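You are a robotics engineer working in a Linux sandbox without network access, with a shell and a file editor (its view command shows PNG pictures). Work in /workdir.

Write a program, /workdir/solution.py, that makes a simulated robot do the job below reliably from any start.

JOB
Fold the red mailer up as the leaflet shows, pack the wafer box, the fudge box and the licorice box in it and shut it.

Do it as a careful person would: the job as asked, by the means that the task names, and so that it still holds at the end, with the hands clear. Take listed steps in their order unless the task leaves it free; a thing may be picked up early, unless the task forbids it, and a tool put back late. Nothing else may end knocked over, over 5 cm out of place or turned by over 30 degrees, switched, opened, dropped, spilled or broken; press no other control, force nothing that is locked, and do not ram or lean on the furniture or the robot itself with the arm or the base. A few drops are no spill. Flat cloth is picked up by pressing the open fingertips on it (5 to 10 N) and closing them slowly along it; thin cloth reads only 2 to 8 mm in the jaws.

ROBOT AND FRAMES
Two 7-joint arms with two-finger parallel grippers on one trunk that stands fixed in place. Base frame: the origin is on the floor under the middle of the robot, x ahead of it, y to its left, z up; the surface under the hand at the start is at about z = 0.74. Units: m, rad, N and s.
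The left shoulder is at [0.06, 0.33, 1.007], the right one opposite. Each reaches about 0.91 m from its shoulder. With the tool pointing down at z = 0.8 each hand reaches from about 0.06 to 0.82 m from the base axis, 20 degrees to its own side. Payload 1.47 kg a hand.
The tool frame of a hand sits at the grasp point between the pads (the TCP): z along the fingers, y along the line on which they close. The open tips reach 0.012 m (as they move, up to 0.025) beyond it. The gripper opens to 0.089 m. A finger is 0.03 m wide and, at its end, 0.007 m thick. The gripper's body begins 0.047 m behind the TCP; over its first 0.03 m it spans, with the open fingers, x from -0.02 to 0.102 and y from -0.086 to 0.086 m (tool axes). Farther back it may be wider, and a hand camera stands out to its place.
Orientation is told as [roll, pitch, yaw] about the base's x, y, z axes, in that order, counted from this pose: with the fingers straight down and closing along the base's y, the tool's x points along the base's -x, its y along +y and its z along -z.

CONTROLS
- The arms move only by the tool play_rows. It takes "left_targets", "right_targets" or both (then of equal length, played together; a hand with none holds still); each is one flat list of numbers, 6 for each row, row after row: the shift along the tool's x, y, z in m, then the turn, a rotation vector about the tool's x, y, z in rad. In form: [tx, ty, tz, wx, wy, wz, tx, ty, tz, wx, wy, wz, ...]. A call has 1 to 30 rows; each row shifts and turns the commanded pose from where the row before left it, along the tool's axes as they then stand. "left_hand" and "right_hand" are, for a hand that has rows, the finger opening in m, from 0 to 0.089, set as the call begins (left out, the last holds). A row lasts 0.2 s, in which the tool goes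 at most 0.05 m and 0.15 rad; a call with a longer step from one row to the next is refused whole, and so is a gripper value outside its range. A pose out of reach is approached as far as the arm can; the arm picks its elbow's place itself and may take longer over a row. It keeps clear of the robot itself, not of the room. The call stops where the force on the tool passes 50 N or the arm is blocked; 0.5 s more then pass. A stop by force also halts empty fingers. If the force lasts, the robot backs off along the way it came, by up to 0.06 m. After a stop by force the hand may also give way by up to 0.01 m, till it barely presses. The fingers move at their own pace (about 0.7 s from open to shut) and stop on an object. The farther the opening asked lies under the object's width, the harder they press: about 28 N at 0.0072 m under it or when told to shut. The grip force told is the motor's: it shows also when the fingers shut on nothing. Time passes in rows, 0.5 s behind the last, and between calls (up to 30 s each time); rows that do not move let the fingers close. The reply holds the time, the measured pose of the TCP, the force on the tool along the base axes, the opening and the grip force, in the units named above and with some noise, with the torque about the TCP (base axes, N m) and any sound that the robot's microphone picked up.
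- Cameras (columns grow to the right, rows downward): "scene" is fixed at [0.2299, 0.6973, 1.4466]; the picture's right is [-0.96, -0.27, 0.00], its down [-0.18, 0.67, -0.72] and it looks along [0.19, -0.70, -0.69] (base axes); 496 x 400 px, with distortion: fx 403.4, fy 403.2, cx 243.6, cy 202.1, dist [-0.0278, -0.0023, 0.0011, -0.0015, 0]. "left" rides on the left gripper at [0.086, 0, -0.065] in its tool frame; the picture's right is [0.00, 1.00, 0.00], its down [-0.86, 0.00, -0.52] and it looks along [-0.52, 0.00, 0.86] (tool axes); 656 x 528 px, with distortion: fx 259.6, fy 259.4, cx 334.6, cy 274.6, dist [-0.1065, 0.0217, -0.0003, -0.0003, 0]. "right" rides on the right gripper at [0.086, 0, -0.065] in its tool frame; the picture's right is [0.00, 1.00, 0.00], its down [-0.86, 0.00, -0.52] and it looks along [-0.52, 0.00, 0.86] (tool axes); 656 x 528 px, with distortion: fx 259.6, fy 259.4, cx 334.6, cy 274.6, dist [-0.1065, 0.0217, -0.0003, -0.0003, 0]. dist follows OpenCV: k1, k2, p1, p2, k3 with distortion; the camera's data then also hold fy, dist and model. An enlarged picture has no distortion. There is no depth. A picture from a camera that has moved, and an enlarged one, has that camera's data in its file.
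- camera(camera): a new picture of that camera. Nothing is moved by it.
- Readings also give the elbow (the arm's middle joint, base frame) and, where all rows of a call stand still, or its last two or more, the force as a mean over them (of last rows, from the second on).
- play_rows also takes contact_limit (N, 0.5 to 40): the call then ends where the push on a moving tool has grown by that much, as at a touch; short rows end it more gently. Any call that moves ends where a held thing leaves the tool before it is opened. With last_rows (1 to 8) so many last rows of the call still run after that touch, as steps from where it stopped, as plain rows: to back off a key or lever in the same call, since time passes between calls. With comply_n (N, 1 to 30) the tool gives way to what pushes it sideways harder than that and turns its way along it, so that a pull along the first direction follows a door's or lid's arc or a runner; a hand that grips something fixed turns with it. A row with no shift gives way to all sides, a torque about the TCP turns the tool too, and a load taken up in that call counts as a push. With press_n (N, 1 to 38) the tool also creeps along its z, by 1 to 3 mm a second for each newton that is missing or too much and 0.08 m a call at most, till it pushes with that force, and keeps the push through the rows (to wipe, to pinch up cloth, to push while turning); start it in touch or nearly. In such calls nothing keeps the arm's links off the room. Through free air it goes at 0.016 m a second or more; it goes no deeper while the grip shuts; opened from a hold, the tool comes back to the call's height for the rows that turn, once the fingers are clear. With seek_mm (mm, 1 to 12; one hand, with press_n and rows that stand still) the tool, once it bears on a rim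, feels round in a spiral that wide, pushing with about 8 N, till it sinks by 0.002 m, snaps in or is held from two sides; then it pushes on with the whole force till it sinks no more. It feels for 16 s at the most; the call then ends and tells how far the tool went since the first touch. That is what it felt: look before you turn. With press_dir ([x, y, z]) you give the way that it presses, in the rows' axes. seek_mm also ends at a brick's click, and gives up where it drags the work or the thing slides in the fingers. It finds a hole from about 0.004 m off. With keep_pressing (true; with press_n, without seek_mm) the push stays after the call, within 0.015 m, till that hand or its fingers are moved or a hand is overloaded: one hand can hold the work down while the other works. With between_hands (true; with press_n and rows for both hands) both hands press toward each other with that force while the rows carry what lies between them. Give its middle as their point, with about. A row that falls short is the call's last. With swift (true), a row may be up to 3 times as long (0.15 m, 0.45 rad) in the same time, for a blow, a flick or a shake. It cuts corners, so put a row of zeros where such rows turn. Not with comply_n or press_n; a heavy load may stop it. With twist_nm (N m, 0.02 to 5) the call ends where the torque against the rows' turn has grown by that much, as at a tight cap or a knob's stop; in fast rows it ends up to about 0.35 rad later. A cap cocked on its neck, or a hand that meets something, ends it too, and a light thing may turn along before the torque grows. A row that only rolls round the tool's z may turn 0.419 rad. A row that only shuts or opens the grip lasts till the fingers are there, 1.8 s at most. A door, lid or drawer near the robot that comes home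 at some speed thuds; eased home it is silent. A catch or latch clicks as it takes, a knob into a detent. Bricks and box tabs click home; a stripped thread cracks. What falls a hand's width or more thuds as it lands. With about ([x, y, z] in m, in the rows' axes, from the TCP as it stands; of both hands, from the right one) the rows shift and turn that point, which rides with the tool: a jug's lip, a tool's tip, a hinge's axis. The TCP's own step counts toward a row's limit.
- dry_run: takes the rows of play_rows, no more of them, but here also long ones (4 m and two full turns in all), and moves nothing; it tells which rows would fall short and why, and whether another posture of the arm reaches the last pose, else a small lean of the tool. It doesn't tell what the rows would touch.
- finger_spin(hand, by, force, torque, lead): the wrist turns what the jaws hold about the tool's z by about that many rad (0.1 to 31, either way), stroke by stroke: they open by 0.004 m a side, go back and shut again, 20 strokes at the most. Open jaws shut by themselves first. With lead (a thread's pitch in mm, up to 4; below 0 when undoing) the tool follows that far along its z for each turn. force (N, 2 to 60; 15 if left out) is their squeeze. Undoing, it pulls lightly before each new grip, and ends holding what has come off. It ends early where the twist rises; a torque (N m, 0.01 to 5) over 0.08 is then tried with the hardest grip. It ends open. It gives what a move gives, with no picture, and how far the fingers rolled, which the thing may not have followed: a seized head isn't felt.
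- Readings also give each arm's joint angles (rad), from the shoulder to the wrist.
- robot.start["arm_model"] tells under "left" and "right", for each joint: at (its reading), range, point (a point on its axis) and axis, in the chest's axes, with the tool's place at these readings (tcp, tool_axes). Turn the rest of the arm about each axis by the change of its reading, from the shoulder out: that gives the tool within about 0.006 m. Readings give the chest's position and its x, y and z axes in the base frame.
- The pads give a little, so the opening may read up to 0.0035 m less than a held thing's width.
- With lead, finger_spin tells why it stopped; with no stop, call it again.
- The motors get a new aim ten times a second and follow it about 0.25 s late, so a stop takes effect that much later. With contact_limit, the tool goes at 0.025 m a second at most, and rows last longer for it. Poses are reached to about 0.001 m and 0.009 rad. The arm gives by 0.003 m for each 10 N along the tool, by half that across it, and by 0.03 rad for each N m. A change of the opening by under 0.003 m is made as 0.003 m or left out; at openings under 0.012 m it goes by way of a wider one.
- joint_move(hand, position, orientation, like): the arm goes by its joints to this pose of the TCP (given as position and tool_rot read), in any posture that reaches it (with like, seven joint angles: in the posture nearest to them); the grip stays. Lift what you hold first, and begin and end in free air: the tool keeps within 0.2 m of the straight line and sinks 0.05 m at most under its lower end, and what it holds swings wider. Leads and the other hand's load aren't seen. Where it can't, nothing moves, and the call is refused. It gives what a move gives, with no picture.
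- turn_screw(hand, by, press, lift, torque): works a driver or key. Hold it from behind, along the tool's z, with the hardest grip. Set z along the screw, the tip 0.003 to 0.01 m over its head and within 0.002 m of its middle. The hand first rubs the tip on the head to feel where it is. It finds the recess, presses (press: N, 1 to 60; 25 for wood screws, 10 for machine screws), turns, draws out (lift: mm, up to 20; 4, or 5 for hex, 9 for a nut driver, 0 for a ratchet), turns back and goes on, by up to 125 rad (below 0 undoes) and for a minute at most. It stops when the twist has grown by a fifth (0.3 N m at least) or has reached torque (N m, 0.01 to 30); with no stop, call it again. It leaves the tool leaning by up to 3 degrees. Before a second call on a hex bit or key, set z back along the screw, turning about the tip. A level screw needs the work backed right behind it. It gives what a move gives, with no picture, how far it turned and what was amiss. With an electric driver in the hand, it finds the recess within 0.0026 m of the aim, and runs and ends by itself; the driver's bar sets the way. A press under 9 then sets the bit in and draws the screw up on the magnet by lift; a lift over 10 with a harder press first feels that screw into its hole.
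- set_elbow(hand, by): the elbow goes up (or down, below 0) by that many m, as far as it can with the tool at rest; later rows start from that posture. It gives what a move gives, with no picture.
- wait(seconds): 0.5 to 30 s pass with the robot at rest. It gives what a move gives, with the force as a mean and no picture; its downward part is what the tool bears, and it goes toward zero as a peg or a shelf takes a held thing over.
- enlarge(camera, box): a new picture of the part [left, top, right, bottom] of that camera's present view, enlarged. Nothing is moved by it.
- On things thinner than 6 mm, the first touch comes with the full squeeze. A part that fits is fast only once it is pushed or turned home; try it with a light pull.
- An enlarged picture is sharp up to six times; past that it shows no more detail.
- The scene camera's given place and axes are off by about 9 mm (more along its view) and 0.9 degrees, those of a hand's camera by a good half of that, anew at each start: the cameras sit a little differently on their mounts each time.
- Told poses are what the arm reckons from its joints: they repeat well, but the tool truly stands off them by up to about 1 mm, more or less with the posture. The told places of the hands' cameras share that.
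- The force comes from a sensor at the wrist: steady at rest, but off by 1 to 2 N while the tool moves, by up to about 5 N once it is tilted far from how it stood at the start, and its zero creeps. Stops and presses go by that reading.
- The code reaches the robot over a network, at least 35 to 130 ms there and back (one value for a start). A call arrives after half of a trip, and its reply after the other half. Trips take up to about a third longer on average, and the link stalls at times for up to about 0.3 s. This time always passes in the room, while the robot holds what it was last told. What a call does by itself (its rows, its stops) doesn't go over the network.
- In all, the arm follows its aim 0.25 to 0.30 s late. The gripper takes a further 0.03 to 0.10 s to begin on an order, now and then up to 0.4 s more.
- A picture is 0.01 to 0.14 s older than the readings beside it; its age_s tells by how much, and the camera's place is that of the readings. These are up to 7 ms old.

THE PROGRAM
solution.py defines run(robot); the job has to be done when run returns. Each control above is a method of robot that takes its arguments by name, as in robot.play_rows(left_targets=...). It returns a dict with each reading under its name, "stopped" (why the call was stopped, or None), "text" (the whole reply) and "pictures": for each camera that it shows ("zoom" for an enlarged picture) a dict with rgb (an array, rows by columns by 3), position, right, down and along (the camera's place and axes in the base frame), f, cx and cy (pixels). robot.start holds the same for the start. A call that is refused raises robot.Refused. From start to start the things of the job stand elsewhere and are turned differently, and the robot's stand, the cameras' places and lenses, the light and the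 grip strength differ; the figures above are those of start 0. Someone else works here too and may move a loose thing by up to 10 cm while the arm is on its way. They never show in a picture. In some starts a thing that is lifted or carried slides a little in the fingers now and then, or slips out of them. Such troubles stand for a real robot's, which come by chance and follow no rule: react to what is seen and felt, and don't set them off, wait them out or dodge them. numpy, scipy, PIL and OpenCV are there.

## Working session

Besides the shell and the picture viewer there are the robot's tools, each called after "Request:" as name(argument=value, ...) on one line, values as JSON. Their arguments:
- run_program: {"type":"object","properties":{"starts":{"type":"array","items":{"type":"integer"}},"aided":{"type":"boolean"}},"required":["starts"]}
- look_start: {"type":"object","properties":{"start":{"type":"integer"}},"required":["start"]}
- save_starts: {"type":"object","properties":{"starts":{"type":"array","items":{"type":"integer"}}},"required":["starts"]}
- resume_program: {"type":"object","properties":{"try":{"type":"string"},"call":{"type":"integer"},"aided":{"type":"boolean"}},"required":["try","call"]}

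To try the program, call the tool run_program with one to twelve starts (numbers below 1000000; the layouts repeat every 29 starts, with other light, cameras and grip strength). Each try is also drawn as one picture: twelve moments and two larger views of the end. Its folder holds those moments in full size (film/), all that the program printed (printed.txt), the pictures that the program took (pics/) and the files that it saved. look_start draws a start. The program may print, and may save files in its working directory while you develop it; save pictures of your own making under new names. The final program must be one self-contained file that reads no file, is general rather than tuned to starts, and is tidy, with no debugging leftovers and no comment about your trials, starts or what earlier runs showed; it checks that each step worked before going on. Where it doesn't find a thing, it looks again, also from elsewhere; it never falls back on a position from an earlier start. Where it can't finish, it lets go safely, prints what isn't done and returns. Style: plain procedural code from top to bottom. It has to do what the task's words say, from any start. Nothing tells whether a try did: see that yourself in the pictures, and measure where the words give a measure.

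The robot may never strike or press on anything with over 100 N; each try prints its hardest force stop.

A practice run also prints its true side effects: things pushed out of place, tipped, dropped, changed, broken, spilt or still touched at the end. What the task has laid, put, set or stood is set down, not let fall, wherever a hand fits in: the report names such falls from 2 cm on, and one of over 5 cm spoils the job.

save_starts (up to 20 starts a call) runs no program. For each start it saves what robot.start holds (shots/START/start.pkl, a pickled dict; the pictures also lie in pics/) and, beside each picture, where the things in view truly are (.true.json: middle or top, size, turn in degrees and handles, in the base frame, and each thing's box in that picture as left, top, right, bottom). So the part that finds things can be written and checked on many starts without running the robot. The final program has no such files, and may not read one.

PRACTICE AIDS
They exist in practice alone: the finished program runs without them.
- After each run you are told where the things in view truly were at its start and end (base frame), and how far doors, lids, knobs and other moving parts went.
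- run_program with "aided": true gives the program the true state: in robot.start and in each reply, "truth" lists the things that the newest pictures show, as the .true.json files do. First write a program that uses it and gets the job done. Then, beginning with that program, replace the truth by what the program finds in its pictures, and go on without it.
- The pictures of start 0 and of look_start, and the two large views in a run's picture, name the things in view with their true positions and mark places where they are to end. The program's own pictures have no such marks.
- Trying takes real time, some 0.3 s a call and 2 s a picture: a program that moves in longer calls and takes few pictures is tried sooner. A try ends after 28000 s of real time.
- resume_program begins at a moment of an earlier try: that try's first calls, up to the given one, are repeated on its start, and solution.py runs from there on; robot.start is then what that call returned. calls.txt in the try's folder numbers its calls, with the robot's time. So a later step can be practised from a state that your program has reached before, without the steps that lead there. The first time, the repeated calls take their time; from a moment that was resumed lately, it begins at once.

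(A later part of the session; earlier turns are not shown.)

```bash
cd /workdir && cat src/c_steps.py
```

```text
# ---------------------------------------------------------------- sliding the mailer

def room(place, x_low, x_high, reach):
    """How far the mailer at `place` stays inside its limits and off the boxes and the board round them."""
    gaps = [place[0] - x_low, x_high - place[0]]
    for box in S['boxes'].values():
        u, v, _ = turn(z=-place[2]) @ [box[0] - place[0], box[1] - place[1], 0]
        for low, high in (((-53, -230), (53, 0)), ((-15, -reach), (15, 0)), ((-114, -137), (214, 0))):
            gaps.append(np.hypot(*(np.clip((u, v), low, high) - (u, v))) - 80)
    return min(gaps)


def slide_to(best, x_low, x_high, reach=230):
    """Slide the mailer, under the left hand's spread fingers, to a free place near best = (x, y, yaw)."""
    x_high = max(x_high, x_low + 20)
    free = lambda place: room(place, x_low, x_high, reach)
    places = [np.array([x, y, yaw]) for x in np.linspace(x_low + 10, x_high - 10, 7)
              for y in range(140, 300, 10) for yaw in range(-15, 11, 5)]
    goal = min(places, key=lambda place: np.linalg.norm((place - best) / (40, 40, 10)) + max(0, 9 - free(place)))

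    def way():
        """The fingers slip a little, and turn the mailer only while it slides, so a turn makes a detour."""
        miss = goal - S['place']
        miss = miss / max(1, np.hypot(*miss[:2]) / 110, abs(miss[2]) / 30)
        shift = turn(z=-S['place'][2]) @ [miss[0], miss[1], 0] * (1.1 + 5 / max(5, np.hypot(*miss[:2])))
        detour = np.clip(2.5 * abs(miss[2]) - np.hypot(*miss[:2]) / 3, 0, 50)
        end = np.array([shift[0], shift[1], 1.1 * miss[2]])
        return [end * part + [0, detour * sin(180 * part), 0] for part in np.linspace(0, 1, 7)[1:]]
    for tries in range(8):
        miss, spare = goal - S['place'], tries or 6
        if np.hypot(*miss[:2]) < 23 + 2 * spare and abs(miss[2]) < 5 + spare / 2 and free(S['place']) > -spare:
            withdraw(LEFT)
            return
        overhangs = S['fold']['front'] < 30 and S['place'][0] - 190 * sin(S['place'][2]) < S['table'][0] + 55
        pin(LEFT, 0, 60 if overhangs else 190, aim(90), spread=74, newtons=20, then=way())
        start, places = shifted(LEFT), way()
        move(LEFT, [carried(place, start) for place in places], step=7, press_n=20)
        note('slid', LEFT)
        S['place'] = S['place'] + 0.88 * turn(z=S['place'][2]) @ places[-1]
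        rise(LEFT)
        look(LEFT)
    raise RuntimeError('the mailer would not slide to the working place')


# ---------------------------------------------------------------- folding

def peel(hand, edge, facing, radius, push, start, top):
    """Lift a panel off the table by its free edge: push against the edge and go up round the crease.

    `edge` is the point in the flat blank, `facing` the edge's direction, `radius` its distance from the
    crease and `start` the crease's present angle. True if the edge still bears on the finger at `top`.
    """
    outward, back, rotation = turn(z=facing)[:, 0], turn(z=90 * round(facing / 90))[:, 0], turn(z=facing) @ aim(0, -2)

    def at(out, z, a=0):
        return tip_at(*[*edge, z + radius * sin(a)] + out * outward - radius * (1 - cos(a)) * back, rotation, edge=1)
    if start > 24:
        move(hand, [at(15, -14, start)] + [at(-2, -14, a) for a in np.linspace(start, max(start, top), 4)], step=8)
        return True
    move(hand, [at(8, 40), at(6, 8)])
    touch(hand, at(6, -6), 2)
    floor = tip_now(hand, 1)[2] - min(8, radius * sin(start))
    move(hand, [at(6, floor + 0.8, start)])
    if touch(hand, at(-10, floor + 0.8, start), 3, step=1):
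        out = (to_mailer(measured(hand))[0] - at(0, 0, start)[0]) @ outward + 0.5
        move(hand, [at(out + 0.5, floor + 0.8, start), at(out, floor - 2, start)])
        arc = [to_world(at(out, floor - 2, a)) for a in start + (top - start) * np.linspace(0, 1, top // 2 - 1) ** 1.3]
        for rows in (arc[:1] * 13 + arc[:17], arc[17:]):
            if rows:
                play(hand, rows, press_n=push, press_dir=[float(x) for x in rotation.T @ -outward])
                S['target'][hand] = rows[-1]
            if force(hand) @ outward < 1.2:
                break
        note('peel out %.1f floor %.1f' % (out, floor), hand)
        S['target'][hand] = measured(hand)
    return force(hand) @ outward > 1.2


def lift_edge(hand, edge, facing, radius, push, crease, top):
    """Peel a panel till it stays off the table, then once more with the fingers well under its edge."""
    outward = turn(z=facing)[:, 0]
    for _ in range(8):
        start = max(S['fold'][crease], 0)
        ajar = radius * sin(start) > 4.5
        if peel(hand, edge, facing, radius, push, start, top if ajar else 34) and ajar:
            return
        move(hand, [shifted(hand, *20 * outward), raised(shifted(hand, *35 * outward), 90)], slack=40)
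        S['target'][hand] = measured(hand)
        look(hand, crease)
    raise RuntimeError(f'the {crease} panel did not come off the table')


def fold_front_wall():
    near, far = S['table']
    slide_to((470, 170, 0), near + 135, min(far - 285, 560))
    pin(LEFT, 15, -20, aim(180, 10, 35), newtons=28, brace=-10)
    over = [edge_at(180, 51.5 + 48 * cos(a) + 1.5 * sin(a), 68, 1.5 + 48 * sin(a) - 1.5 * cos(a), (a - 90) / 2)
            for a in range(90, 154, 7)]
    approach(RIGHT, [edge_at(180, 120, 20, z, -2) for z in (40, 0)] + over)
    lift_edge(RIGHT, (-114, -20), 180, 62.5, 13, 'front', 54)
    move(RIGHT, [shifted(RIGHT, du=20, dz=4)], step=5, slack=40)
    note('front up', RIGHT)
    keep_up(LEFT)
    S['target'][RIGHT] = measured(RIGHT)
    move(RIGHT, over)
    note('front over', RIGHT)
    wait(15)
    move(RIGHT, over[::-1] + [edge_at(180, 72, 68, 52, 0), edge_at(180, 82, 68, 120, 0)])
    S['fold'].update({'front': 87, 'left front ear': -15, 'right front ear': -15})


def start_back_wall():
    """Raise the back wall by the rear edge of a lid wing; farther out, the lid's crease would give first."""
    at = lambda a, under, lean: tip_at(53 + 144 * cos(a), 115, 144 * sin(a) - under, aim(19, 0, lean), edge=1)
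    up = [at(42, 8, 0), at(52, 9, 5), at(62, 10, 12), at(74, 12, 15), at(86, 12, 15)]
    near, far = S['table']
    slide_to((470, 170, 0), near + 60, min(far - 285, 495), reach=267 if far > 760 else 230)
    pin(RIGHT, 0, 45, aim(0, -8, -20), newtons=23)
    approach(LEFT, [at(0, -40, 0), at(0, 0, 0)] + up)
    lift_edge(LEFT, (195.7, 115), 19, 144, 9, 'back', 34)
    move(LEFT, up, step=10, slack=40)
    note('back up', LEFT)
    wait(3)
    move(LEFT, [shifted(LEFT, du=15, dv=50), shifted(LEFT, du=15, dv=110, dz=40)], slack=40)
    S['fold']['back'] = 35


def fold_back_wall():
    """Swing the half raised lid over by its end, then press the back wall well past upright."""
    def by_end(a, dz=0):
        radius, under = 219 - np.interp(a, [90, 140], [0, 25]), np.interp(a, [90, 140], [20, 0])
        lean = np.interp(a, [40, 80], [-10, -1]) - dz / 5
        return edge_at(0, 51.5 + radius * cos(a), -45, radius * sin(a) - under + dz, lean)
    on_lid = lambda r, a: edge_at(0, 51.5 + r * cos(a) + 1.5 * sin(a), -45, 1.5 + r * sin(a) - 1.5 * cos(a), 22)
    over = [on_lid(190, 135), on_lid(140, 134), on_lid(75, 138), on_lid(75, 149)]
    pin(RIGHT, 0.4 * S['fold']['floor'], -195, aim(90, 0, -10), spread=50)
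    start = S['fold']['back'] - 9
    swing = [by_end(a) for a in np.linspace(start, 135, 14)]
    approach(LEFT, [by_end(start, 60)] + swing + over)
    move(LEFT, swing, step=12)
    note('back 135', LEFT)
    move(LEFT, over, step=12)
    note('back over', LEFT)
    wait(15)
    move(LEFT, [on_lid(80, 130), on_lid(190, 125), on_lid(260, 120)], step=20)
    S['fold'].update({'back': 86, 'left back ear': -8, 'right back ear': -8})


def slide_for_sides():
    near, far = S['table']
    slide_to((500, 170, 0), max(near + 60, 455), min(far - 175, 530), reach=267)


def pin_floor(hand):
    pin(hand, 0, 48 * SIDE[hand], aim(8 * SIDE[hand], -6, 8 * SIDE[hand]))


def fold_ear(hand, end):
    """Take the wall (end: 1 back, -1 front) between the fingers from the side, so that one folds its ear in."""
    sg = SIDE[hand]

    def at(inward, v, width, dz=0):
        rotation = aim(90 * sg, 0, sg * np.interp(v, [90, 122], [62, 56])) @ turn(z=10 * sg if end > 0 else 0)
        return tip_at(end * (53.5 - inward + width / 2), sg * v, 38 + dz, rotation, width, 1)
    push = [at(10, 120, 46), at(26, 108, 46), at(33, 90, 46), at(33, 83, 46)]
    away = [at(26, 72, 32), at(32, 85, 32), at(32, 110, 32), at(32, 165, 32, 25), at(32, 200, 32, 60)]
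    approach(hand, [at(-40, 165, 46, 25), at(-40, 122, 46)] + push + [at(10.5, 64, 10)] + away, grip=46)
    move(hand, [at(-40, 122, 46)])
    move(hand, push, step=8)
    for width, v in ((33, 72), (25, 66), (17, 64), (10, 64)):
        move(hand, [at(width + 0.5, v, width)] * 2, grip=width)
    wait(3)
    note('ear', hand)
    move(hand, away, step=12, grip=32)
    S['fold'][f"{hand} {'back' if end > 0 else 'front'} ear"] = 96


def fold_ears(hand):
    ears = {f'{hand} back ear': 1, f'{hand} front ear': -1}
    slide_for_sides()
    pin_floor(OTHER[hand])
    for name, end in ears.items():
        if S['fold'][name] < 70:
            fold_ear(hand, end)
    move(hand, [tip_at(0, 200 * SIDE[hand], 100, aim(90 * SIDE[hand], 0, 56 * SIDE[hand]))])
    shot = next(shot for shot in look(hand) if shot['camera'] == hand)
    S['fold'].update({name: ear_angle(shot, name) for name in ears})
    if min(S['fold'][name] for name in ears) < 70:
        raise RuntimeError(f'a {hand} ear did not stay in')


def raise_side(hand):
    """Peel the side flap up by its tab, which creases the inner wall, then swing the outer wall up."""
    sg = SIDE[hand]
    at = lambda v, z, lean, u=0: edge_at(90 * sg, v, -sg * u, z, lean)
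    under = [at(200, 49, 2), at(184, 48, 2), at(166, 44, 2), at(186, 42, 30, -8), at(184, 40, 60, -8)]
    up = [at(93.4 + 102 * cos(a), 1.5 + 102 * sin(a), 62, -16) for a in range(30, 106, 15)]
    away = [at(100, 135, 62, -16), at(215, 150, 62, -16), at(240, 200, 25, -16)]
    if hand == LEFT:
        slide_for_sides()
    pin_floor(OTHER[hand])
    approach(hand, [at(233, 40, -2), at(233, 0, -2)] + under + up + away)
    lift_edge(hand, (0, 227 * sg), 90 * sg, 64, 14, f'{hand} inner', 40)
    move(hand, under, step=8, slack=40)
    move(hand, up, step=14, slack=40)
    note('side up', hand)
    wait(3)
    move(hand, away, slack=40)
    S['fold'].update({f'{hand} outer': 48, f'{hand} top': 8, f'{hand} inner': 32})


def roll_side(hand):
    """Take the raised side between the fingers, fold its inner wall down and press the tab home."""
    sg = SIDE[hand]

    def at(width, v, z, tilt=0):
        rotation = aim(180, -np.interp(z, [35, 56], [38, 42]), sg * tilt)
        return tip_at(np.interp(z, [35, 56], [17, 5]), sg * (v + width / 2), z, rotation, width)
    stages = [(54, [(190, 150), (185, 90), (100, 104), (66, 104), (52, 92), (48, 76), (48, 56)]),
              (44, [(52, 42)]), (30, [(66, 34)]), (18, [(78, 31)] * 2)]
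    if S['fold'][f'{hand} inner'] > 55:
        v = 55 + 63 * cos(S['fold'][f'{hand} outer'])
        stages[0] = 54, [(v, 130, 25), (v, 68, 25), (65, 70, 25), (48, 56)]
    if S['fold'][f'{OTHER[hand]} outer'] > 75:
        pin_rim(OTHER[hand])
    else:
        pin_floor(OTHER[hand])
    approach(hand, [at(width, *point) for width, way in stages for point in way], grip=stages[0][0])
    for width, way in stages:
        move(hand, [at(width, *point) for point in way], step=10, grip=width)
    clicked = S['clicks'] = 0
    for width, most in D.get('cycles', ((9, 30), (6, 38), (10, 38), (7, 42))):
        v = 85.5
        move(hand, [at(width, v, 30)] * 4, grip=width, slack=45)
        for z in range(24, -20, -2):
            move(hand, [at(width, v, z)], slack=45)
            v += np.clip(0.3 * (sg * force(hand)[1] - 2), 0, 1)
            clicked += S['clicks'] > 0
            if clicked > 7 or force(hand)[2] > (28 if clicked > 3 else 42 if clicked else most):
                break
        note('rolled z%d %s' % (z, clicked), hand)
        if clicked:
            break
    S['target'][hand] = measured(hand)
    set_grip(hand, 24)
    move(hand, [shifted(hand, du=-40, dz=70), shifted(hand, du=-40, dv=70 * sg, dz=100)], slack=40)
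    if not clicked:
        S['fold'].update({f'{hand} top': 36, f'{hand} inner': 74})
        raise RuntimeError(f'the {hand} tab did not click home')
    S['fold'].update({f'{hand} {name}': 90 for name in ('outer', 'top', 'inner', 'front ear', 'back ear')})


def pin_rim(hand):
    sg = SIDE[hand]
    pin(hand, -22, 103.4 * sg, aim(-90 * sg, 0, 15 * sg), spread=34, z=60, newtons=24)


def fold_wing(hand):
    """Take the upright lid between the fingers from the side, so that one folds its wing in."""
    sg = SIDE[hand]

    def at(inward, v, width, dz=0):
        return tip_at(52.5 - inward + width / 2, sg * v, 132 + dz, aim(90 * sg, 0, 64 * sg), width, 1)
    push = [at(10, 118, 50), at(30, 102, 50), at(37, 82, 50), at(37, 75, 50)]
    away = [at(26, 64, 32), at(32, 77, 32), at(32, 102, 32), at(32, 170, 32, 25), at(32, 200, 32, 40)]
    pin_rim(OTHER[hand])
    approach(hand, [at(-25, 175, 50, 25), at(-25, 120, 50)] + push + [at(10.5, 56, 10)] + away, grip=50)
    move(hand, [at(-25, 160, 50), at(-25, 120, 50)])
    move(hand, push, step=8)
    for width, v in ((35, 64), (25, 58), (17, 56), (10, 56)):
        move(hand, [at(width + 0.5, v, width)] * 2, grip=width)
    wait(3)
    note('wing', hand)
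    move(hand, away, step=12, grip=32)
    S['fold'][f'{hand} wing'] = 96


def fold_tuck():
    """Take the tuck flap from the side and roll it a little past square; it has to keep some spring to hold the lid."""
    at = lambda a, v: tip_at(52 - 34 * sin(a), v, 164.6 + 34 * cos(a), turn(y=-a) @ aim(-90, 0, 73), 10)
    roll = [at(a, 54) for a in np.linspace(0, 106, 8)]
    pin_rim(RIGHT)
    approach(LEFT, [at(0, 130)] + roll + [at(50, 130)], grip=40)
    move(LEFT, roll[:1], step=15)
    set_grip(LEFT, 6)
    move(LEFT, roll)
    note('tuck', LEFT)
    move(LEFT, [at(75, 54), at(52, 54)])
    set_grip(LEFT, 30)
    move(LEFT, [at(52, 130), at(52, 170)])
    S['fold']['tuck'] = 50


def shut_lid(hand):
    """Lead the lid down with its corner between the fingers, one holding the tuck flap in, then press it home."""
    sg = SIDE[hand]

    def inset(lid, lean, width):
        along, normal = np.array([sin(lid), -cos(lid)]), np.array([cos(lid), sin(lid)])
        flap = np.array([cos(lid + 116), sin(lid + 116)])
        return (1.5 + flap @ (width * np.array([cos(lean), sin(lean)]) - 1.5 * normal)) / (flap @ along)

    def at(lid, lean, width, back=None, du=0, dz=0):
        back = inset(lid, lean, width) if back is None else back
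        u = 51.5 - (100 - back) * sin(lid) + 1.5 * cos(lid) - width / 2 * cos(lean)
        z = 64.6 + (100 - back) * cos(lid) + 1.5 * sin(lid) - width / 2 * sin(lean)
        return tip_at(u + du, 15 * sg, z + dz, aim(-90 * sg, -lean), width)
    lead = [at(lid, max(0, lid - 32), 42) for lid in (0, 10, 20, 32, 45, 55, 60, 64, 68)]
    enter = [at(70, 18, 42, inset(68, 36, 42)), at(72, 0, 42, inset(68, 36, 42))]
    lower = [at(74, 0, 58, 36), at(76, 0, 58, 34), at(78, 0, 58, 32), at(84, 0, 58, 30)]
    pin_rim(OTHER[hand])
    approach(hand, [at(-3, 0, 48, dz=90)] + lead + enter + lower, grip=48)
    rotation, origin = panel_frames(S['fold'])['tuck']
    onto_flap = np.clip((rotation @ [253, 0, 0] + origin)[0] - 5.5, 10, 30)
    move(hand, [at(-3, 0, 48, du=onto_flap, dz=70)])
    move(hand, [at(-3, 0, 48, du=onto_flap, dz=32), at(-3, 0, 48, du=7, dz=16), at(-2, 0, 48)], step=6)
    note('onflap %.0f' % onto_flap, hand)
    if force(hand)[2] < 1.5:
        raise RuntimeError('the finger missed the tuck flap')
    move(hand, lead + enter, step=6, grip=42)
    note('entered', hand)
    move(hand, lower, step=6, grip=58)
    for lid in range(88, 100, 2):
        move(hand, [at(lid, 0, 58, 28)])
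        if force(hand)[2] > 10:
            break
    note('pressed', hand)
    wait(10)
    move(hand, [shifted(hand, dz=80)])
    S['fold'].update({'lid': 91, 'tuck': 89})


# ---------------------------------------------------------------- packing

def pick(name, by_ends=False):
    """Take a box, looking twice more on the way down. Near the mailer the camera keeps to the far side."""
    box = S['boxes'][name].copy()
    width, height = box[4 if by_ends else 5], box[6]

    def over(dz):
        pose = tip_at(0, 0, box[2] + height / 2 - 10 + dz, aim(0, -18), width)
        return to_mailer(carried((*box[:2], box[3] + side), pose))
    beside, shots, margins = by_mailer(box)[0][1] > -290, [], {}
    for side in (90, 270) if by_ends else (0, 180):
        if not beside or sin(box[3] + side - S['place'][2]) > -0.2:
            margins[side] = best_posture(RIGHT, [to_world(over(130)), to_world(over(0))])[1]
    side = max(margins, key=margins.get)
    swing_to(RIGHT, [over(260 if beside else 130), over(0)])
    for dz, grip in ((130, 88), (45, min(width + 22, 88))):
        move(RIGHT, [over(dz)], grip=grip)
        shots.append(take(RIGHT))
        seen = find_box(shots, name)
        if seen is None or np.linalg.norm((seen - box)[:2]) > 15:
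            raise RuntimeError(f'the {name} box had moved')
        box[:4] = *seen[:3], box[3] + wrap(seen[3] - box[3], 180)
    move(RIGHT, [over(30)])
    if touch(RIGHT, over(0), 5, step=4):
        if measured(RIGHT)[0][2] - over(0)[0][2] > 4:
            raise RuntimeError(f'the fingers were stopped on their way round the {name} box')
        box[2] += 8
        move(RIGHT, [over(0)])
    set_grip(RIGHT, width - 3, 6)
    S['taken from'] = to_world(over(0))
    move(RIGHT, [over(110)])
    note('picked ' + name, RIGHT)


def put_down(pose):
    """Set the held box down in the open, with the hand in about this pose."""
    swing_to(RIGHT, [raised(pose, 150), pose])
    move(RIGHT, [(pose[0] + [0, 0, 25], pose[1])])
    touch(RIGHT, (pose[0] - [0, 0, 3], pose[1]), 2)
    S['taken from'] = None
    set_grip(RIGHT, min(opening(RIGHT) + 12, 88))


def put_in(name, u, v, floor, yaw):
    """Carry the held box low over the side wall and lower it on its spot till it touches."""
    _, width, height = BOXES[name]['size']
    rotation = turn(0, -18 if yaw else 0) @ turn(z=yaw) @ aim(0, -18)
    at = lambda du, dv, z: tip_at(u + du, v + dv, z, rotation, width)
    low = floor + height - 10
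    way = [at(-10, -230 - v, 125), at(-10, -180 - v, 90), at(-10, 0, 90), at(0, 0, 60), at(0, 0, low + 12)]
    swing_to(RIGHT, way + [raised(way[0], travel_height())])
    look(RIGHT)
    move(RIGHT, way[:3])
    if move(RIGHT, way[3:], step=4, contact_limit=4) and tip_now(RIGHT)[2] > 51:
        raise RuntimeError(f'the {name} box did not go into the mailer')
    touch(RIGHT, at(0, 0, low - 4), 2, step=1)
    note('down ' + name, RIGHT)
    S['taken from'] = None
    move(RIGHT, [shifted(RIGHT, dz=1)] * 3, grip=width + 6)
    move(RIGHT, way[3:1:-1], step=15)
    move(RIGHT, way[:1])


def drag_box(box, shift):
    """Slide a box with the shut fingers on its top, the hand leaning off the lid. One that stands on edge tips over."""
    here, inside = by_mailer(box)
    u, v = here + 7 * shift / np.linalg.norm(shift)
    if inside:
        u, rotations = min(u, 10), [aim(0, -18)]
        pin_rim(LEFT)
    else:
        rotations = [aim(90, 0, -28)] if v > -200 else [aim(0, -18), aim(180, 18)]
    points = [(u, min(v, -180), 100), (u, v if inside else min(v, -170), 100), (u, v, box[2] + box[6] / 2 + 35),
              (u, v, 5), (*(u, v) + shift, 20)]
    ways = [[tip_at(*point, rotation, edge=1) for point in points] for rotation in rotations]
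    way = max(ways, key=lambda way: best_posture(RIGHT, [to_world(pose) for pose in way])[1])
    approach(RIGHT, way + way[:1])
    move(RIGHT, way[1:3])
    if not touch(RIGHT, way[3], 2):
        raise RuntimeError('the fingers missed the box')
    move(RIGHT, [shifted(RIGHT)] * 3 + [shifted(RIGHT, *shift)], step=2 if inside else 6, slack=40, press_n=6)
    note('dragged', RIGHT)
    move(RIGHT, [raised(shifted(RIGHT), 110), way[0]], slack=40)
    clear_hands()


def pack(name):
    """Bring a box to a free spot in the mailer from wherever it lies, also after a fall.

    Two boxes go side by side on the floor and the long one across them.
    """
    length, _, height = BOXES[name]['size']
    spots, open_spot = S['free spots'][:-1] or S['free spots'], np.array([-5, -230])
    for _ in range(7):
        shot, box = seek_box(name), S['boxes'][name]
        here, inside = by_mailer(box)
        nearest = min(spots, key=lambda spot: np.linalg.norm(spot[:2] - here))
        shift = (spots[-1][:2] if inside else open_spot) - here
        note('box %s %s %s' % (name, here, box[2:]))
        if box[6] > 30:
            across = turn(z=box[3] - S['place'][2])[:2, 1]
            drag_box(box, np.copysign(28, across @ shift) * across)
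        elif inside and np.linalg.norm(nearest[:2] - here) < 13:
            S['free spots'].remove(nearest)
            return
        elif here[1] > -205:
            drag_box(box, shift)
        elif length < 75 and crowded(shot, box):
            pick(name, by_ends=True)
            put_down(tip_at(*open_spot, height - 10, turn(z=90) @ aim(0, -18), length))
            box[:2] = to_world(([*open_spot, 0], DOWN))[0][:2]
        else:
            pick(name)
            put_in(name, *spots[0])
            box[:2] = to_world((spots[0][:3], DOWN))[0][:2]
    raise RuntimeError(f'the {name} box would not get to its spot')


# ---------------------------------------------------------------- the job

def clear_hands():
    """Put back a box that is still held, let go of the mailer and park both hands."""
    hand = RIGHT
    for tries in range(5):
        try:
            if tries:
                sidestep(hand)
            if S['taken from'] is not None:
                hand = RIGHT
                rise(RIGHT)
                put_down(to_mailer(S['taken from']))
            for hand in sorted(SIDE, key=lambda hand: measured(hand)[0][2], reverse=tries != 2):
                S['target'][hand] = measured(hand)
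                if S['reading'][hand + '_gripper_force'] > 3 and 3 < opening(hand) < 70:
                    set_grip(hand, opening(hand) + 14)
                withdraw(hand)
            return
        except RuntimeError as trouble:
            print(f'Trying again: {trouble}.')
    raise RuntimeError('the hands could not be parked')


def carry_out(action, arguments, angles):
    """Do a step and look at what came of it, again if need be. `angles`: the least that its creases must keep."""
    for _ in range(4):
        try:
            action(*arguments)
            finished = True
        except RuntimeError as trouble:
            print(f'Trying again: {trouble}.')
            finished = False
        clear_hands()
        look_round(angles)
        if (finished or angles) and all(S['fold'][name] >= least for name, least in angles.items()):
            return
    raise RuntimeError('four tries were not enough')


def begin(robot):
    start = robot.start
    S.update({'robot': robot, 'reading': start, 'arm_model': start['arm_model'],
              'chest': np.array(start['chest position']) * 1000 - TABLE,
              'mount': {camera: np.zeros(6) for camera in CAMERAS},
              'place': np.zeros(3), 'fold': dict.fromkeys(PANELS, 0.0), 'clicks': 0,
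              'free spots': [(5, 29, 3, 0), (5, -29, 3, 0), (0, 0, 25, 90)], 'taken from': None})
    S['target'] = {hand: measured(hand) for hand in SIDE}


STEPS = [('fold up the front wall', fold_front_wall, (), {'front': 76}),
         ('lift the back wall', start_back_wall, (), {'back': 18}),
         ('fold up the back wall', fold_back_wall, (), {'back': 76}),
         *[(f'fold in the {hand} ears', fold_ears, (hand,), {}) for hand in (RIGHT, LEFT)],
         *[(f'raise the {hand} side', raise_side, (hand,), {f'{hand} outer': 28}) for hand in (LEFT, RIGHT)],
         *[(f'roll the {hand} side in', roll_side, (hand,), {f'{hand} outer': 78}) for hand in (RIGHT, LEFT)],
         *[(f'pack the {name} box', pack, (name,), {}) for name in BOXES],
         ('fold the right wing', fold_wing, (RIGHT,), {'right wing': 75}),
         ('fold the tuck flap', fold_tuck, (), {'tuck': 30}),
         ('fold the left wing', fold_wing, (LEFT,), {'left wing': 75}),
         ('shut the lid', shut_lid, (LEFT,), {'lid': 76, 'tuck': 0})]
```

```bash
cd /workdir && cat src/b_world.py src/d_run.py src/b_model.py; cat e1.py; cat tmp/mk.py; cat final.sh build.sh
```

```text
# ---------------------------------------------------------------- the boxes and the table

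BOXES = {'licorice': dict(size=(60, 40, 18), tint=(-0.56, 0.2)),
         'fudge': dict(size=(70, 44, 20), tint=(-0.08, 0.8)),
         'wafer': dict(size=(95, 44, 18), tint=(-0.52, -0.63))}


def from_above(shot, image, xs, ys, z=0):
    """The image laid out on a level plane: a row for each y and a column for each x."""
    return pixel_values(image, project(shot, np.stack(np.broadcast_arrays(xs, ys[:, None], z), -1)))


def box_votes(shot, name):
    """Where a picture has this box's own colour, and how much more each pixel is like its print than like other things."""
    logs = np.log(shot['rgb'] + 6)
    tints = logs[..., :2] - logs[..., 1:]
    tints = tints - np.median(tints[shot['wood']], axis=0)
    white, table, board = np.array([(-0.16, -0.32), (0, 0), (-0.03, 0.18)])
    off = lambda tint: np.linalg.norm((tints - tint) * (2.5, 1), axis=2)
    blend = lambda tint: np.clip((tints - white) @ (tint - white) / np.sum((tint - white) ** 2), 0, 1.3)
    off_print = {key: off(white + blend(box['tint'])[..., None] * (box['tint'] - white)) for key, box in BOXES.items()}
    off_rest = np.min([off(table), off(board)] + [off_print[key] + 0.15 for key in BOXES], axis=0)
    likeness = np.clip((off_rest - off_print[name]) / 0.1 + 0.15, -0.3, 1)
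    likeness[shot['card'] | (shot['rgb'][..., 0] < 60) & (blend(BOXES[name]['tint']) < 0.3)] = -0.3
    return (np.linalg.norm(tints - BOXES[name]['tint'], axis=2) < 0.35) & ~shot['card'], likeness


def box_mask(shot, box):
    """A box is given as its middle, its yaw and its length, width and height as it lies."""
    corners = np.array([[u, v, z] for u in (-0.5, 0.5) for v in (-0.5, 0.5) for z in (-0.5, 0.5)]) * box[4:]
    outline = cv2.convexHull((16 * project(shot, corners @ turn(z=box[3]).T + box[:3])).astype(np.int32))
    return cv2.fillConvexPoly(np.zeros(shot['card'].shape, np.uint8), outline, 1, shift=4) > 0


def by_mailer(box):
    """The u and v of a box, and whether that is inside the mailer's walls."""
    u, v, _ = to_mailer((box[:3], DOWN))[0]
    return np.array([u, v]), abs(u) < 52 and abs(v) < 90


def find_box(shots, name, on_edge=False):
    """A box that lies on the board, the table, the mailer's floor or another box; None if the pictures do not show it."""
    votes = [box_votes(shot, name) for shot in shots]
    xs, ys = np.arange(S['table'][0], 950, 4), np.arange(-560, 500, 4)
    seen = [cv2.blur(from_above(shot, own.astype(np.float32), xs, ys, 22), (11, 11))
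            for shot, (own, _) in zip(shots, votes)]
    row, column = np.unravel_index(np.argmax(sum(seen)), seen[0].shape)
    views = [(shot, likeness) for shot, (_, likeness), share in zip(shots, votes, seen) if share[row, column] > 0.15]
    if not views:
        return None
    score = lambda box: sum(likeness[box_mask(shot, box)].sum() for shot, likeness in views)
    x, y, (length, width, height) = xs[column], ys[row], BOXES[name]['size']
    floors = {3: 1, 23: 1} if by_mailer(np.array([x, y, 0]))[1] else {9: 1, 0: 0.97, 28: 0.94}
    sizes = {(length, width, height): 1, (length, height, width): 0.9 * on_edge, (width, height, length): 0.85 * on_edge}
    fits = []
    for floor, size in [(floor, size) for floor in floors for size in sizes if sizes[size]]:
        box = max((np.array([x + dx, y + dy, floor + size[2] / 2, yaw, *size])
                   for yaw in range(0, 180, 15) for dx in (-9, 0, 9) for dy in (-9, 0, 9)), key=score)
        for step in (6, 6, 4, 4, 2, 2, 2, 1, 1, 1, 0.5, 0.5):
            for way in (np.eye(7)[3], *np.pad(turn(z=box[3]).T[:2], ((0, 0), (0, 4)))):
                box = max((box, box + step * way, box - step * way), key=score)
        fits.append((score(box) * floors[floor] * sizes[size], box))
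    best, box = max(fits, key=lambda fit: fit[0])
    return box if best > 0.3 * sum(box_mask(shot, box).sum() for shot, _ in views) else None


def crowded(shot, box):
    """Whether a picture from above shows another box where a finger has to go beside this one."""
    strips = [[along, side * (box[5] / 2 + out), 0]
              for along in range(-20, 21, 4) for side in (-1, 1) for out in range(9, 28, 3)]
    pixels = project(shot, np.array(strips) @ turn(z=box[3]).T + [box[0], box[1], 25])
    return max(np.mean(pixel_values(box_votes(shot, name)[1], pixels) > 0.5) for name in BOXES) > 0.07


def table_limits(shots):
    """The x of the table's near edge, and of the nearest thing that stands behind the mailer."""
    xs, ys = np.arange(60, 1000, 3), np.arange(-300, 500, 6)
    contrast, blocked = np.zeros(len(xs)), 0
    for shot in shots:
        colours, wood = from_above(shot, shot['rgb'], xs, ys), from_above(shot, shot['wood'], xs, ys)
        change = np.linalg.norm(np.roll(np.log(colours + 6), -2, 1) - np.roll(np.log(colours + 6), 2, 1), axis=2)
        mailer = from_above(shot, silhouette(shot, S['place'], S['fold']), xs, ys) > 0
        usable = np.roll(wood, -2, 1) & np.roll((colours[..., 0] > 0) & ~mailer, 6, 1)
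        contrast += np.tanh([3 * np.median(change[rows, k]) if rows.sum() > 25 else 0
                             for k, rows in enumerate(usable.T)]) ** 2
        blocked = blocked + np.where(wood | mailer, -1, colours[..., 0] > 45)
    blocked = cv2.erode((blocked > 0).astype(np.uint8), np.ones((5, 5)))[(ys > 60) & (ys < 340)].any(0)
    behind = xs[blocked & (xs > S['place'][0] + 100)]
    return xs[np.argmax(contrast * (xs < S['place'][0] - 40))], np.min(behind, initial=1000) - 6


# ---------------------------------------------------------------- looking

def look(hand, *creases):
    """See where the mailer lies and how the named creases stand, with every camera that has a view."""
    shots = [take(camera) for camera in CAMERAS if camera in ('scene', hand) or measured(camera)[0][2] > 230]
    S['held at'] = {side: measured(side)[0] for side in SIDE}
    if not locate(shots, creases):
        raise RuntimeError('the mailer was lost from sight')
    return shots


def look_round(creases):
    """Look with both hands parked. If that does not show the mailer, look from elsewhere and doubt every crease."""
    shots = [take(camera) for camera in CAMERAS]
    for hand, yaw in ((LEFT, 20), (RIGHT, -20), (LEFT, -60), (None, 0)):
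        if locate(shots, creases):
            return
        if hand:
            swing_to(hand, [to_mailer(viewpoint(S['place'], yaw, 20, 470))])
            shots, creases = shots + [take(hand)], [name for name in PANELS if name != 'floor']
            withdraw(hand)
    raise RuntimeError('the mailer was not found again')


def ear_angle(shot, name):
    """The angle of an ear that is folded in: its top edge shows as a striped line on red. Else that of one that is not."""
    card = shot['card'].astype(np.uint8)
    stripe = cv2.dilate(cv2.morphologyEx(card, cv2.MORPH_BLACKHAT, np.ones((11, 11))), np.ones((3, 3)))
    edge = {name: np.linspace([*PANELS[name][3][4], 0], [*PANELS[name][3][5], 0], 12)}
    edge[name] = np.concatenate([edge[name], np.linspace([*PANELS[name][3][3], 0], [*PANELS[name][3][4], 0], 12)])
    pixels = lambda angle: project(shot, on_panels(edge, S['place'], dict(S['fold'], **{name: angle})))
    shares = {angle: pixel_values(stripe, pixels(angle)).mean() for angle in range(60, 125, 3)}
    S['debug'] = max(shares.values())
    return max(shares, key=shares.get) if max(shares.values()) > 0.45 else -10


def viewpoint(target, yaw, tilt, distance):
    """The hand's pose (world frame) in which its camera looks at this x and y of the table, tilted toward `yaw`."""
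    rotation = turn(z=yaw) @ aim(0, 31 - tilt)
    return np.array([target[0], target[1], 0]) - rotation @ (distance * np.array([-0.52, 0, 0.86]) + [86, 0, -65]), rotation


def seek_box(name):
    """Look straight down on a box: where it was last, else in the mailer and here and there on the table."""
    near = S['table'][0]
    spots = [S['place'][:2], (near + 150, -100), (near + 150, -300), (near + 330, -220)]
    spots[:0] = [S['boxes'][name][:2]] if name in S['boxes'] else []
    for _ in range(8):
        if not spots:
            break
        spot = spots.pop(0)
        pose = max((viewpoint(spot, yaw, 0, 390) for yaw in (180, -90, 0)), key=lambda pose: best_posture(RIGHT, [pose])[1])
        rise(RIGHT)
        swing_to(RIGHT, [to_mailer(pose)])
        shot = take(RIGHT)
        box = find_box([shot], name, on_edge=True)
        if box is not None:
            S['boxes'][name] = box
            if np.linalg.norm(box[:2] - spot) < 35:
                return shot
            spots.insert(0, box[:2])
    raise RuntimeError(f'the {name} box was not seen')


def survey():
    """Find the flat mailer, look at it from all sides to learn how the cameras sit, and find the other things."""
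    shots = [prepare(camera, picture) for camera, picture in S['robot'].start['pictures'].items()]
    for _ in range(4):
        place = search(shots, S['fold'], np.arange(200, 800, 20), np.arange(-200, 450, 20), np.arange(-180, 180, 8))
        S['mount'] = {camera: np.zeros(6) for camera in CAMERAS}
        S['place'], _, fitting = refine(shots, place, S['fold'], {}, CAMERAS)
        middle, views, overviews = to_world(([60, 0, 0], DOWN))[0], [], []
        for hand in (LEFT, RIGHT) if sum(fitting) > 200 else ():
            withdraw(OTHER[hand])
            poses = [viewpoint(middle, SIDE[hand] * yaw, tilt, distance) for yaw, tilt, distance in (
                (20, 25, 310), (-90, 25, 330), (180, 35, 280), (90, 30, 300), (-40, 45, 390), (-80, 45, 390))]
            poses = [pose for pose in poses if np.linalg.norm((pose[0] - measured(OTHER[hand])[0])[:2]) > 190]
            for pose in [pose for pose in poses if best_posture(hand, [pose])[1] > 0.2][:4]:
                swing_to(hand, [to_mailer(pose)])
                views.append(take(hand))
                overviews += [take('scene')] if hand == LEFT else []
        withdraw(RIGHT)
        withdraw(LEFT)
        overview = max(overviews + [take('scene')], key=lambda shot: shot['card'].sum())
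        shots = [overview, take(LEFT), take(RIGHT)]
        S['place'], _, fitting = refine(shots + views, S['place'], S['fold'], {}, CAMERAS)
        if views and min(fitting[1:]) > 60:
            S['table'] = table_limits(views + shots)
            boxes = {name: find_box(views[-2:] + shots, name) for name in BOXES}
            S['boxes'] = {name: box for name, box in boxes.items() if box is not None}
            return
    raise RuntimeError('the flat mailer was not found')


def run(robot):
    begin(robot)
    left_to_do = list(STEPS)
    try:
        survey()
        while left_to_do:
            carry_out(*left_to_do[0][1:])
            del left_to_do[0]
        print('The mailer is folded, packed and shut.')
    except (RuntimeError, ValueError, robot.Refused) as trouble:
        print(f'Giving up: {trouble}. Not done: {", ".join(step[0] for step in left_to_do)}.')
        try:
            clear_hands()
        except (RuntimeError, robot.Refused) as trouble:
            print(f'The hands are not both parked: {trouble}.')


# ---------------------------------------------------------------- the mailer's shape

def panels():
    """name: (parent, point on the crease, crease direction, outline in the flat blank)."""
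    whole = lambda half: half + [(u, -v) for u, v in half[::-1]]
    table = {'floor': (None, (51.5, 0), (0, 1), whole([(-51.5, 93.4), (51.5, 93.4)])),
             'front': ('floor', (-51.5, 0), (0, 1), whole([(-51.5, 89.9), (-114, 89.9)])),
             'back': ('floor', (51.5, 0), (0, -1), whole([(51.5, 89.9), (114.6, 89.9)])),
             'lid': ('back', (114.6, 0), (0, -1), whole([(114.6, 82.1), (214.5, 82.1)])),
             'tuck': ('lid', (214.5, 0), (0, -1), whole([(214.5, 77), (254, 77), (265, 71), (270.5, 59)]))}
    ear = [(55, 89.9), (55, 134), (58, 137), (96, 137), (110.5, 112), (112, 89.9)]
    for hand, sg in SIDE.items():
        for name, parent, crease, outline in (
                ('back ear', 'back', 89.9, ear),
                ('front ear', 'front', 89.9, [(-u, v) for u, v in ear]),
                ('wing', 'lid', 82.1, [(115.5, 82.1), (122.5, 100), (138, 120), (160.5, 136), (188.5, 136), (207, 82.1)]),
                ('outer', 'floor', 93.4, [(-53, 93.4), (53, 93.4), (53, 156.4), (-53, 156.4)]),
                ('top', f'{hand} outer', 156.4, [(-48.8, 156.4), (48.8, 156.4), (48.8, 163.2), (-48.8, 163.2)]),
                ('inner', f'{hand} top', 163.2, [(-48.8, 163.2), (48.8, 163.2), (45.5, 223.8), (-45.5, 223.8)])):
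            table[f'{hand} {name}'] = parent, (0, sg * crease), (sg, 0), [(u, sg * v) for u, v in outline]
    return table


def rim_points(outline):
    """Every 5 mm round a panel: the point on both faces, one a little farther on, and the panel's middle."""
    corners, points = np.array(outline, float), []
    for start, end in zip(corners, np.roll(corners, -1, 0)):
        length = np.linalg.norm(end - start)
        for distance in np.arange(2.5, length - 1, 5):
            here, ahead = (start + (end - start) * d / length for d in (distance, distance + 1))
            points += [[*here, -1.5], [*here, 1.5], [*ahead, 0], [*corners.mean(0), 0]]
    return np.array(points)


def face_points(outline):
    grid = [(u, v) for u in range(-110, 280, 20) for v in range(-220, 221, 20)]
    return np.array([[u, v, 0] for u, v in grid if cv2.pointPolygonTest(np.float32(outline), (u, v), False) > 0])


PANELS = panels()
FACE = {name: face_points(panel[3]) for name, panel in PANELS.items()}
CORNERS = {name: np.array([[u, v, z] for u, v in panel[3] for z in (-1.5, 1.5)]) for name, panel in PANELS.items()}
RIM = {name: rim_points(panel[3]) for name, panel in PANELS.items()}


def panel_frames(fold):
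    frames = {None: (np.eye(3), np.array([0, 0, 1.5]))}
    for name, (parent, point, axis, _) in PANELS.items():
        rotation, origin = frames[parent]
        bend, point = turn(*fold[name] * np.array(axis)), np.array([*point, 0])
        frames[name] = rotation @ bend, origin + rotation @ (point - bend @ point)
    return frames


def panel_outlines(fold):
    frames = panel_frames(fold)
    return {name: np.array(PANELS[name][3]) @ frames[name][0][:, :2].T + frames[name][1] for name in PANELS}
D['mute']=('pressed','peel','front','back','ear','side','stage','down','picked','wing','tuck','entered','seen','slid','onflap','rolled','box')
DROPS={}   # layout: {box: [v at which the fingers open...]}
def job():
    global put_in
    D['tag']='survey'; survey(); D['tag']=None; B=true_boxes()
    k=int(np.argmin(np.linalg.norm(np.array(LAY)-S['place'][:2],axis=1)))
    print('layout',k,'err',S['place']-true_place(),'table',[int(x) for x in S['table']],'boxes',[int(np.abs(S['boxes'][n][:3]-B[n][:3]).max()) if n in S['boxes'] and n in B else None for n in BOXES])
    plain=put_in
    def put_in(name,u,v,floor,yaw):
        todo=DROPS.get(k,{}).get(name)
        if not todo: return plain(name,u,v,floor,yaw)
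        v=todo.pop(0); w=BOXES[name]['size'][1]; rotation=turn(0,-18 if yaw else 0)@turn(z=yaw)@aim(0,-18)
        way=[tip_at(u-10,a,b,rotation,w) for a,b in((-230,125),(-180,90),(v,90))]
        swing_to(RIGHT,way); move(RIGHT,way); print('DROP',name,v); move(RIGHT,[way[-1]]*3,grip=w+4)
    for words,action,*step in STEPS:
        carry_out(action,*step)
    note('end')
def run(robot):
    def j():
        S['place']=np.zeros(3); job()
    dev_run(robot,j)
# kinematic mock of the folding steps at a given place
import sys,pickle,numpy as np,time
sys.path.insert(0,'/workdir')
import off
from off import *
G=off.__dict__; LOG=[]; np.set_printoptions(precision=2,suppress=True,linewidth=220)
START=pickle.load(open('/workdir/shots/4/start.pkl','rb'))
class Mock:
    class Refused(Exception): pass
    def __init__(s): s.start=START; s.r={k:v for k,v in START.items() if k!='pictures'}; s.r['text']='click'; s.r['stopped']=None; s.n=0
    def setp(s,h,p,R): s.r=dict(s.r); s.r[h+'_position']=p; s.r[h+'_tool_rot']=Rotation.from_matrix(R@DOWN).as_euler('xyz')
    def pose(s,h): return np.array(s.r[h+'_position']),Rotation.from_euler('xyz',s.r[h+'_tool_rot']).as_matrix()@DOWN
    def log(s,h,q,e,step):
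        low,high=np.transpose(S['arm_model'][h]['range']); LOG.append((CUR[0],h,wall_gap(h,q)[0],min((q-low).min(),(high-q).min()),arm_gap(h,q)[0],e,step,q[0]))
    def play_rows(s,**k):
        h='left' if 'left_targets' in k else 'right'; p,R=s.pose(h); rows=np.reshape(k[h+'_targets'],(-1,6))
        if 'contact_limit' in k: rows=rows[:max(1,len(rows)//2)]
        q=np.array([s.r[h+'_joint angles']])
        for r in rows:
            p=p+R@r[:3]; R=R@Rotation.from_rotvec(r[3:]).as_matrix(); b=q
            q,e=follow(h,q,(p*1000-TABLE,R),4); s.log(h,q,e[0],np.abs(q-b).max())
        s.setp(h,p,R); s.r[h+'_joint angles']=q[0]; s.r['stopped']='touch' if 'contact_limit' in k else None
        if 'press_dir' in k: s.r[h+'_ft_force']=-10*R@k['press_dir']
        else: s.r[h+'_ft_force']=np.array([0,0,5.])
        if h+'_hand' in k: s.r[h+'_gripper_width']=k[h+'_hand']
        return s.r
    def set_elbow(s,hand,by):
        h=hand; p,R=s.pose(h); q=np.array([s.r[h+'_joint angles']]); low,high=np.transpose(S['arm_model'][h]['range']); EL.append(CUR[0])
        goal=arm_chain(h,q)[0][0,3,2]+1000*by
        for _ in range(80):
            P,A,tcp,_=arm_chain(h,q); J=np.dstack([np.cross(A,tcp[:,None]-P),300*A])[0].T; n=np.linalg.svd(J)[2][-1]
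            z=lambda q: -abs(arm_chain(h,q)[0][0,3,2]-goal); c=max((q+0.04*n,q-0.04*n),key=z); c=follow(h,c,(p*1000-TABLE,R),2)[0]
            if z(c)<=z(q)+0.01 or (c<low).any() or (c>high).any(): break
            q=c
        s.r=dict(s.r); s.r[h+'_joint angles']=q[0]; s.r['stopped']=None; return s.r
    def joint_move(s,hand,position,orientation,like):
        s.setp(hand,np.array(position),Rotation.from_euler('xyz',orientation).as_matrix()@DOWN); s.r[hand+'_joint angles']=np.array(like); s.r['stopped']=None; return s.r
    def wait(s,seconds): return s.r
CUR=['']; EL=[]
def flook(hand,*c):
    S['held at']={h:measured(h)[0] for h in SIDE}
    for k in c: S['fold'][k]=6
    return [{'camera':hand}]
G.update(look=flook,note=lambda *a,**k:None,slide_to=lambda *a,**k:None,ear_angle=lambda *a:96,stages_to=lambda *a:[])
def fake_pack(name):
    swing_to(RIGHT,[to_mailer((np.array([500,-200,150.]),DOWN))]); put_in(name,*S['free spots'].pop(0))
def trial(place,steps):
    LOG.clear(); EL.clear(); begin(Mock()); S['place']=np.array(place,float); S['table']=(200,700); S['boxes']={}; clear_hands()
    if steps[0]>2: S['fold'].update(front=87,back=86)
    for k in steps:
        words,f,a,_=STEPS[k]; CUR[0]=f.__name__+''.join(' '+x[0] for x in a)
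        try: f(*a) if f is not pack else fake_pack(a[0])
        except RuntimeError as e: print('   ',CUR[0],e)
        clear_hands()
    out=[]
    for key in dict.fromkeys((l[0],l[1]) for l in LOG):
        A=np.array([l[2:7] for l in LOG if (l[0],l[1])==key]); g,j,a,e,st=A[:,0].min(),A[:,1].min(),A[:,2].min(),A[:,3].max(),A[:,4].max(); ne=EL.count(key[0]) if key[1]==RIGHT else 0
        t=' '.join(x for x,c in(('wall%.0f'%g,g<-12),('lim%.2f'%j,j<0.05),('arm%.0f'%a,a<-15),('miss%.0f'%e,e>4),('step%.1f'%st,st>0.55),('E%d'%ne,ne>0)) if c)
        if t: out.append('%s/%s: %s'%(key[0],key[1][0],t))
    return out
if __name__=='__main__':
    from multiprocessing import Pool
    places=[(x,y,a) for x,y,a in((463,189,-9),(471,244,-15),(464,249,-11),(471,284,-14),(500,170,0),(455,170,0),(455,230,-5),(480,215,-5),(530,170,5),(530,230,0),(490,140,5),(460,150,-8),(470,200,-18),(500,260,-5))]
    with Pool(2) as p:
        for pl,o in zip(places,p.starmap(trial,[(pl,list(range(3,16))) for pl in places])): print(pl,' | '.join(o))
#!/bin/bash
# builds the final program: no overlay, no notes
cd /workdir; cat src/a_core.py src/b_*.py src/c_steps.py src/d_run.py | grep -v "^ *note(" | grep -v "S\['debug'\]" | sed -E "s/D\.get\('cycles', (.*)\):$/\1:/" > solution.py; python3 -c "import ast;ast.parse(open('solution.py').read())"; grep -n "note\|debug\|D\.\|D\[" solution.py; wc -l solution.py
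#!/bin/bash
cd /workdir; cat src/a_core.py src/b_*.py src/c_steps.py src/dev.py e1.py > solution.py; python3 -c "import ast;ast.parse(open('solution.py').read())"
```

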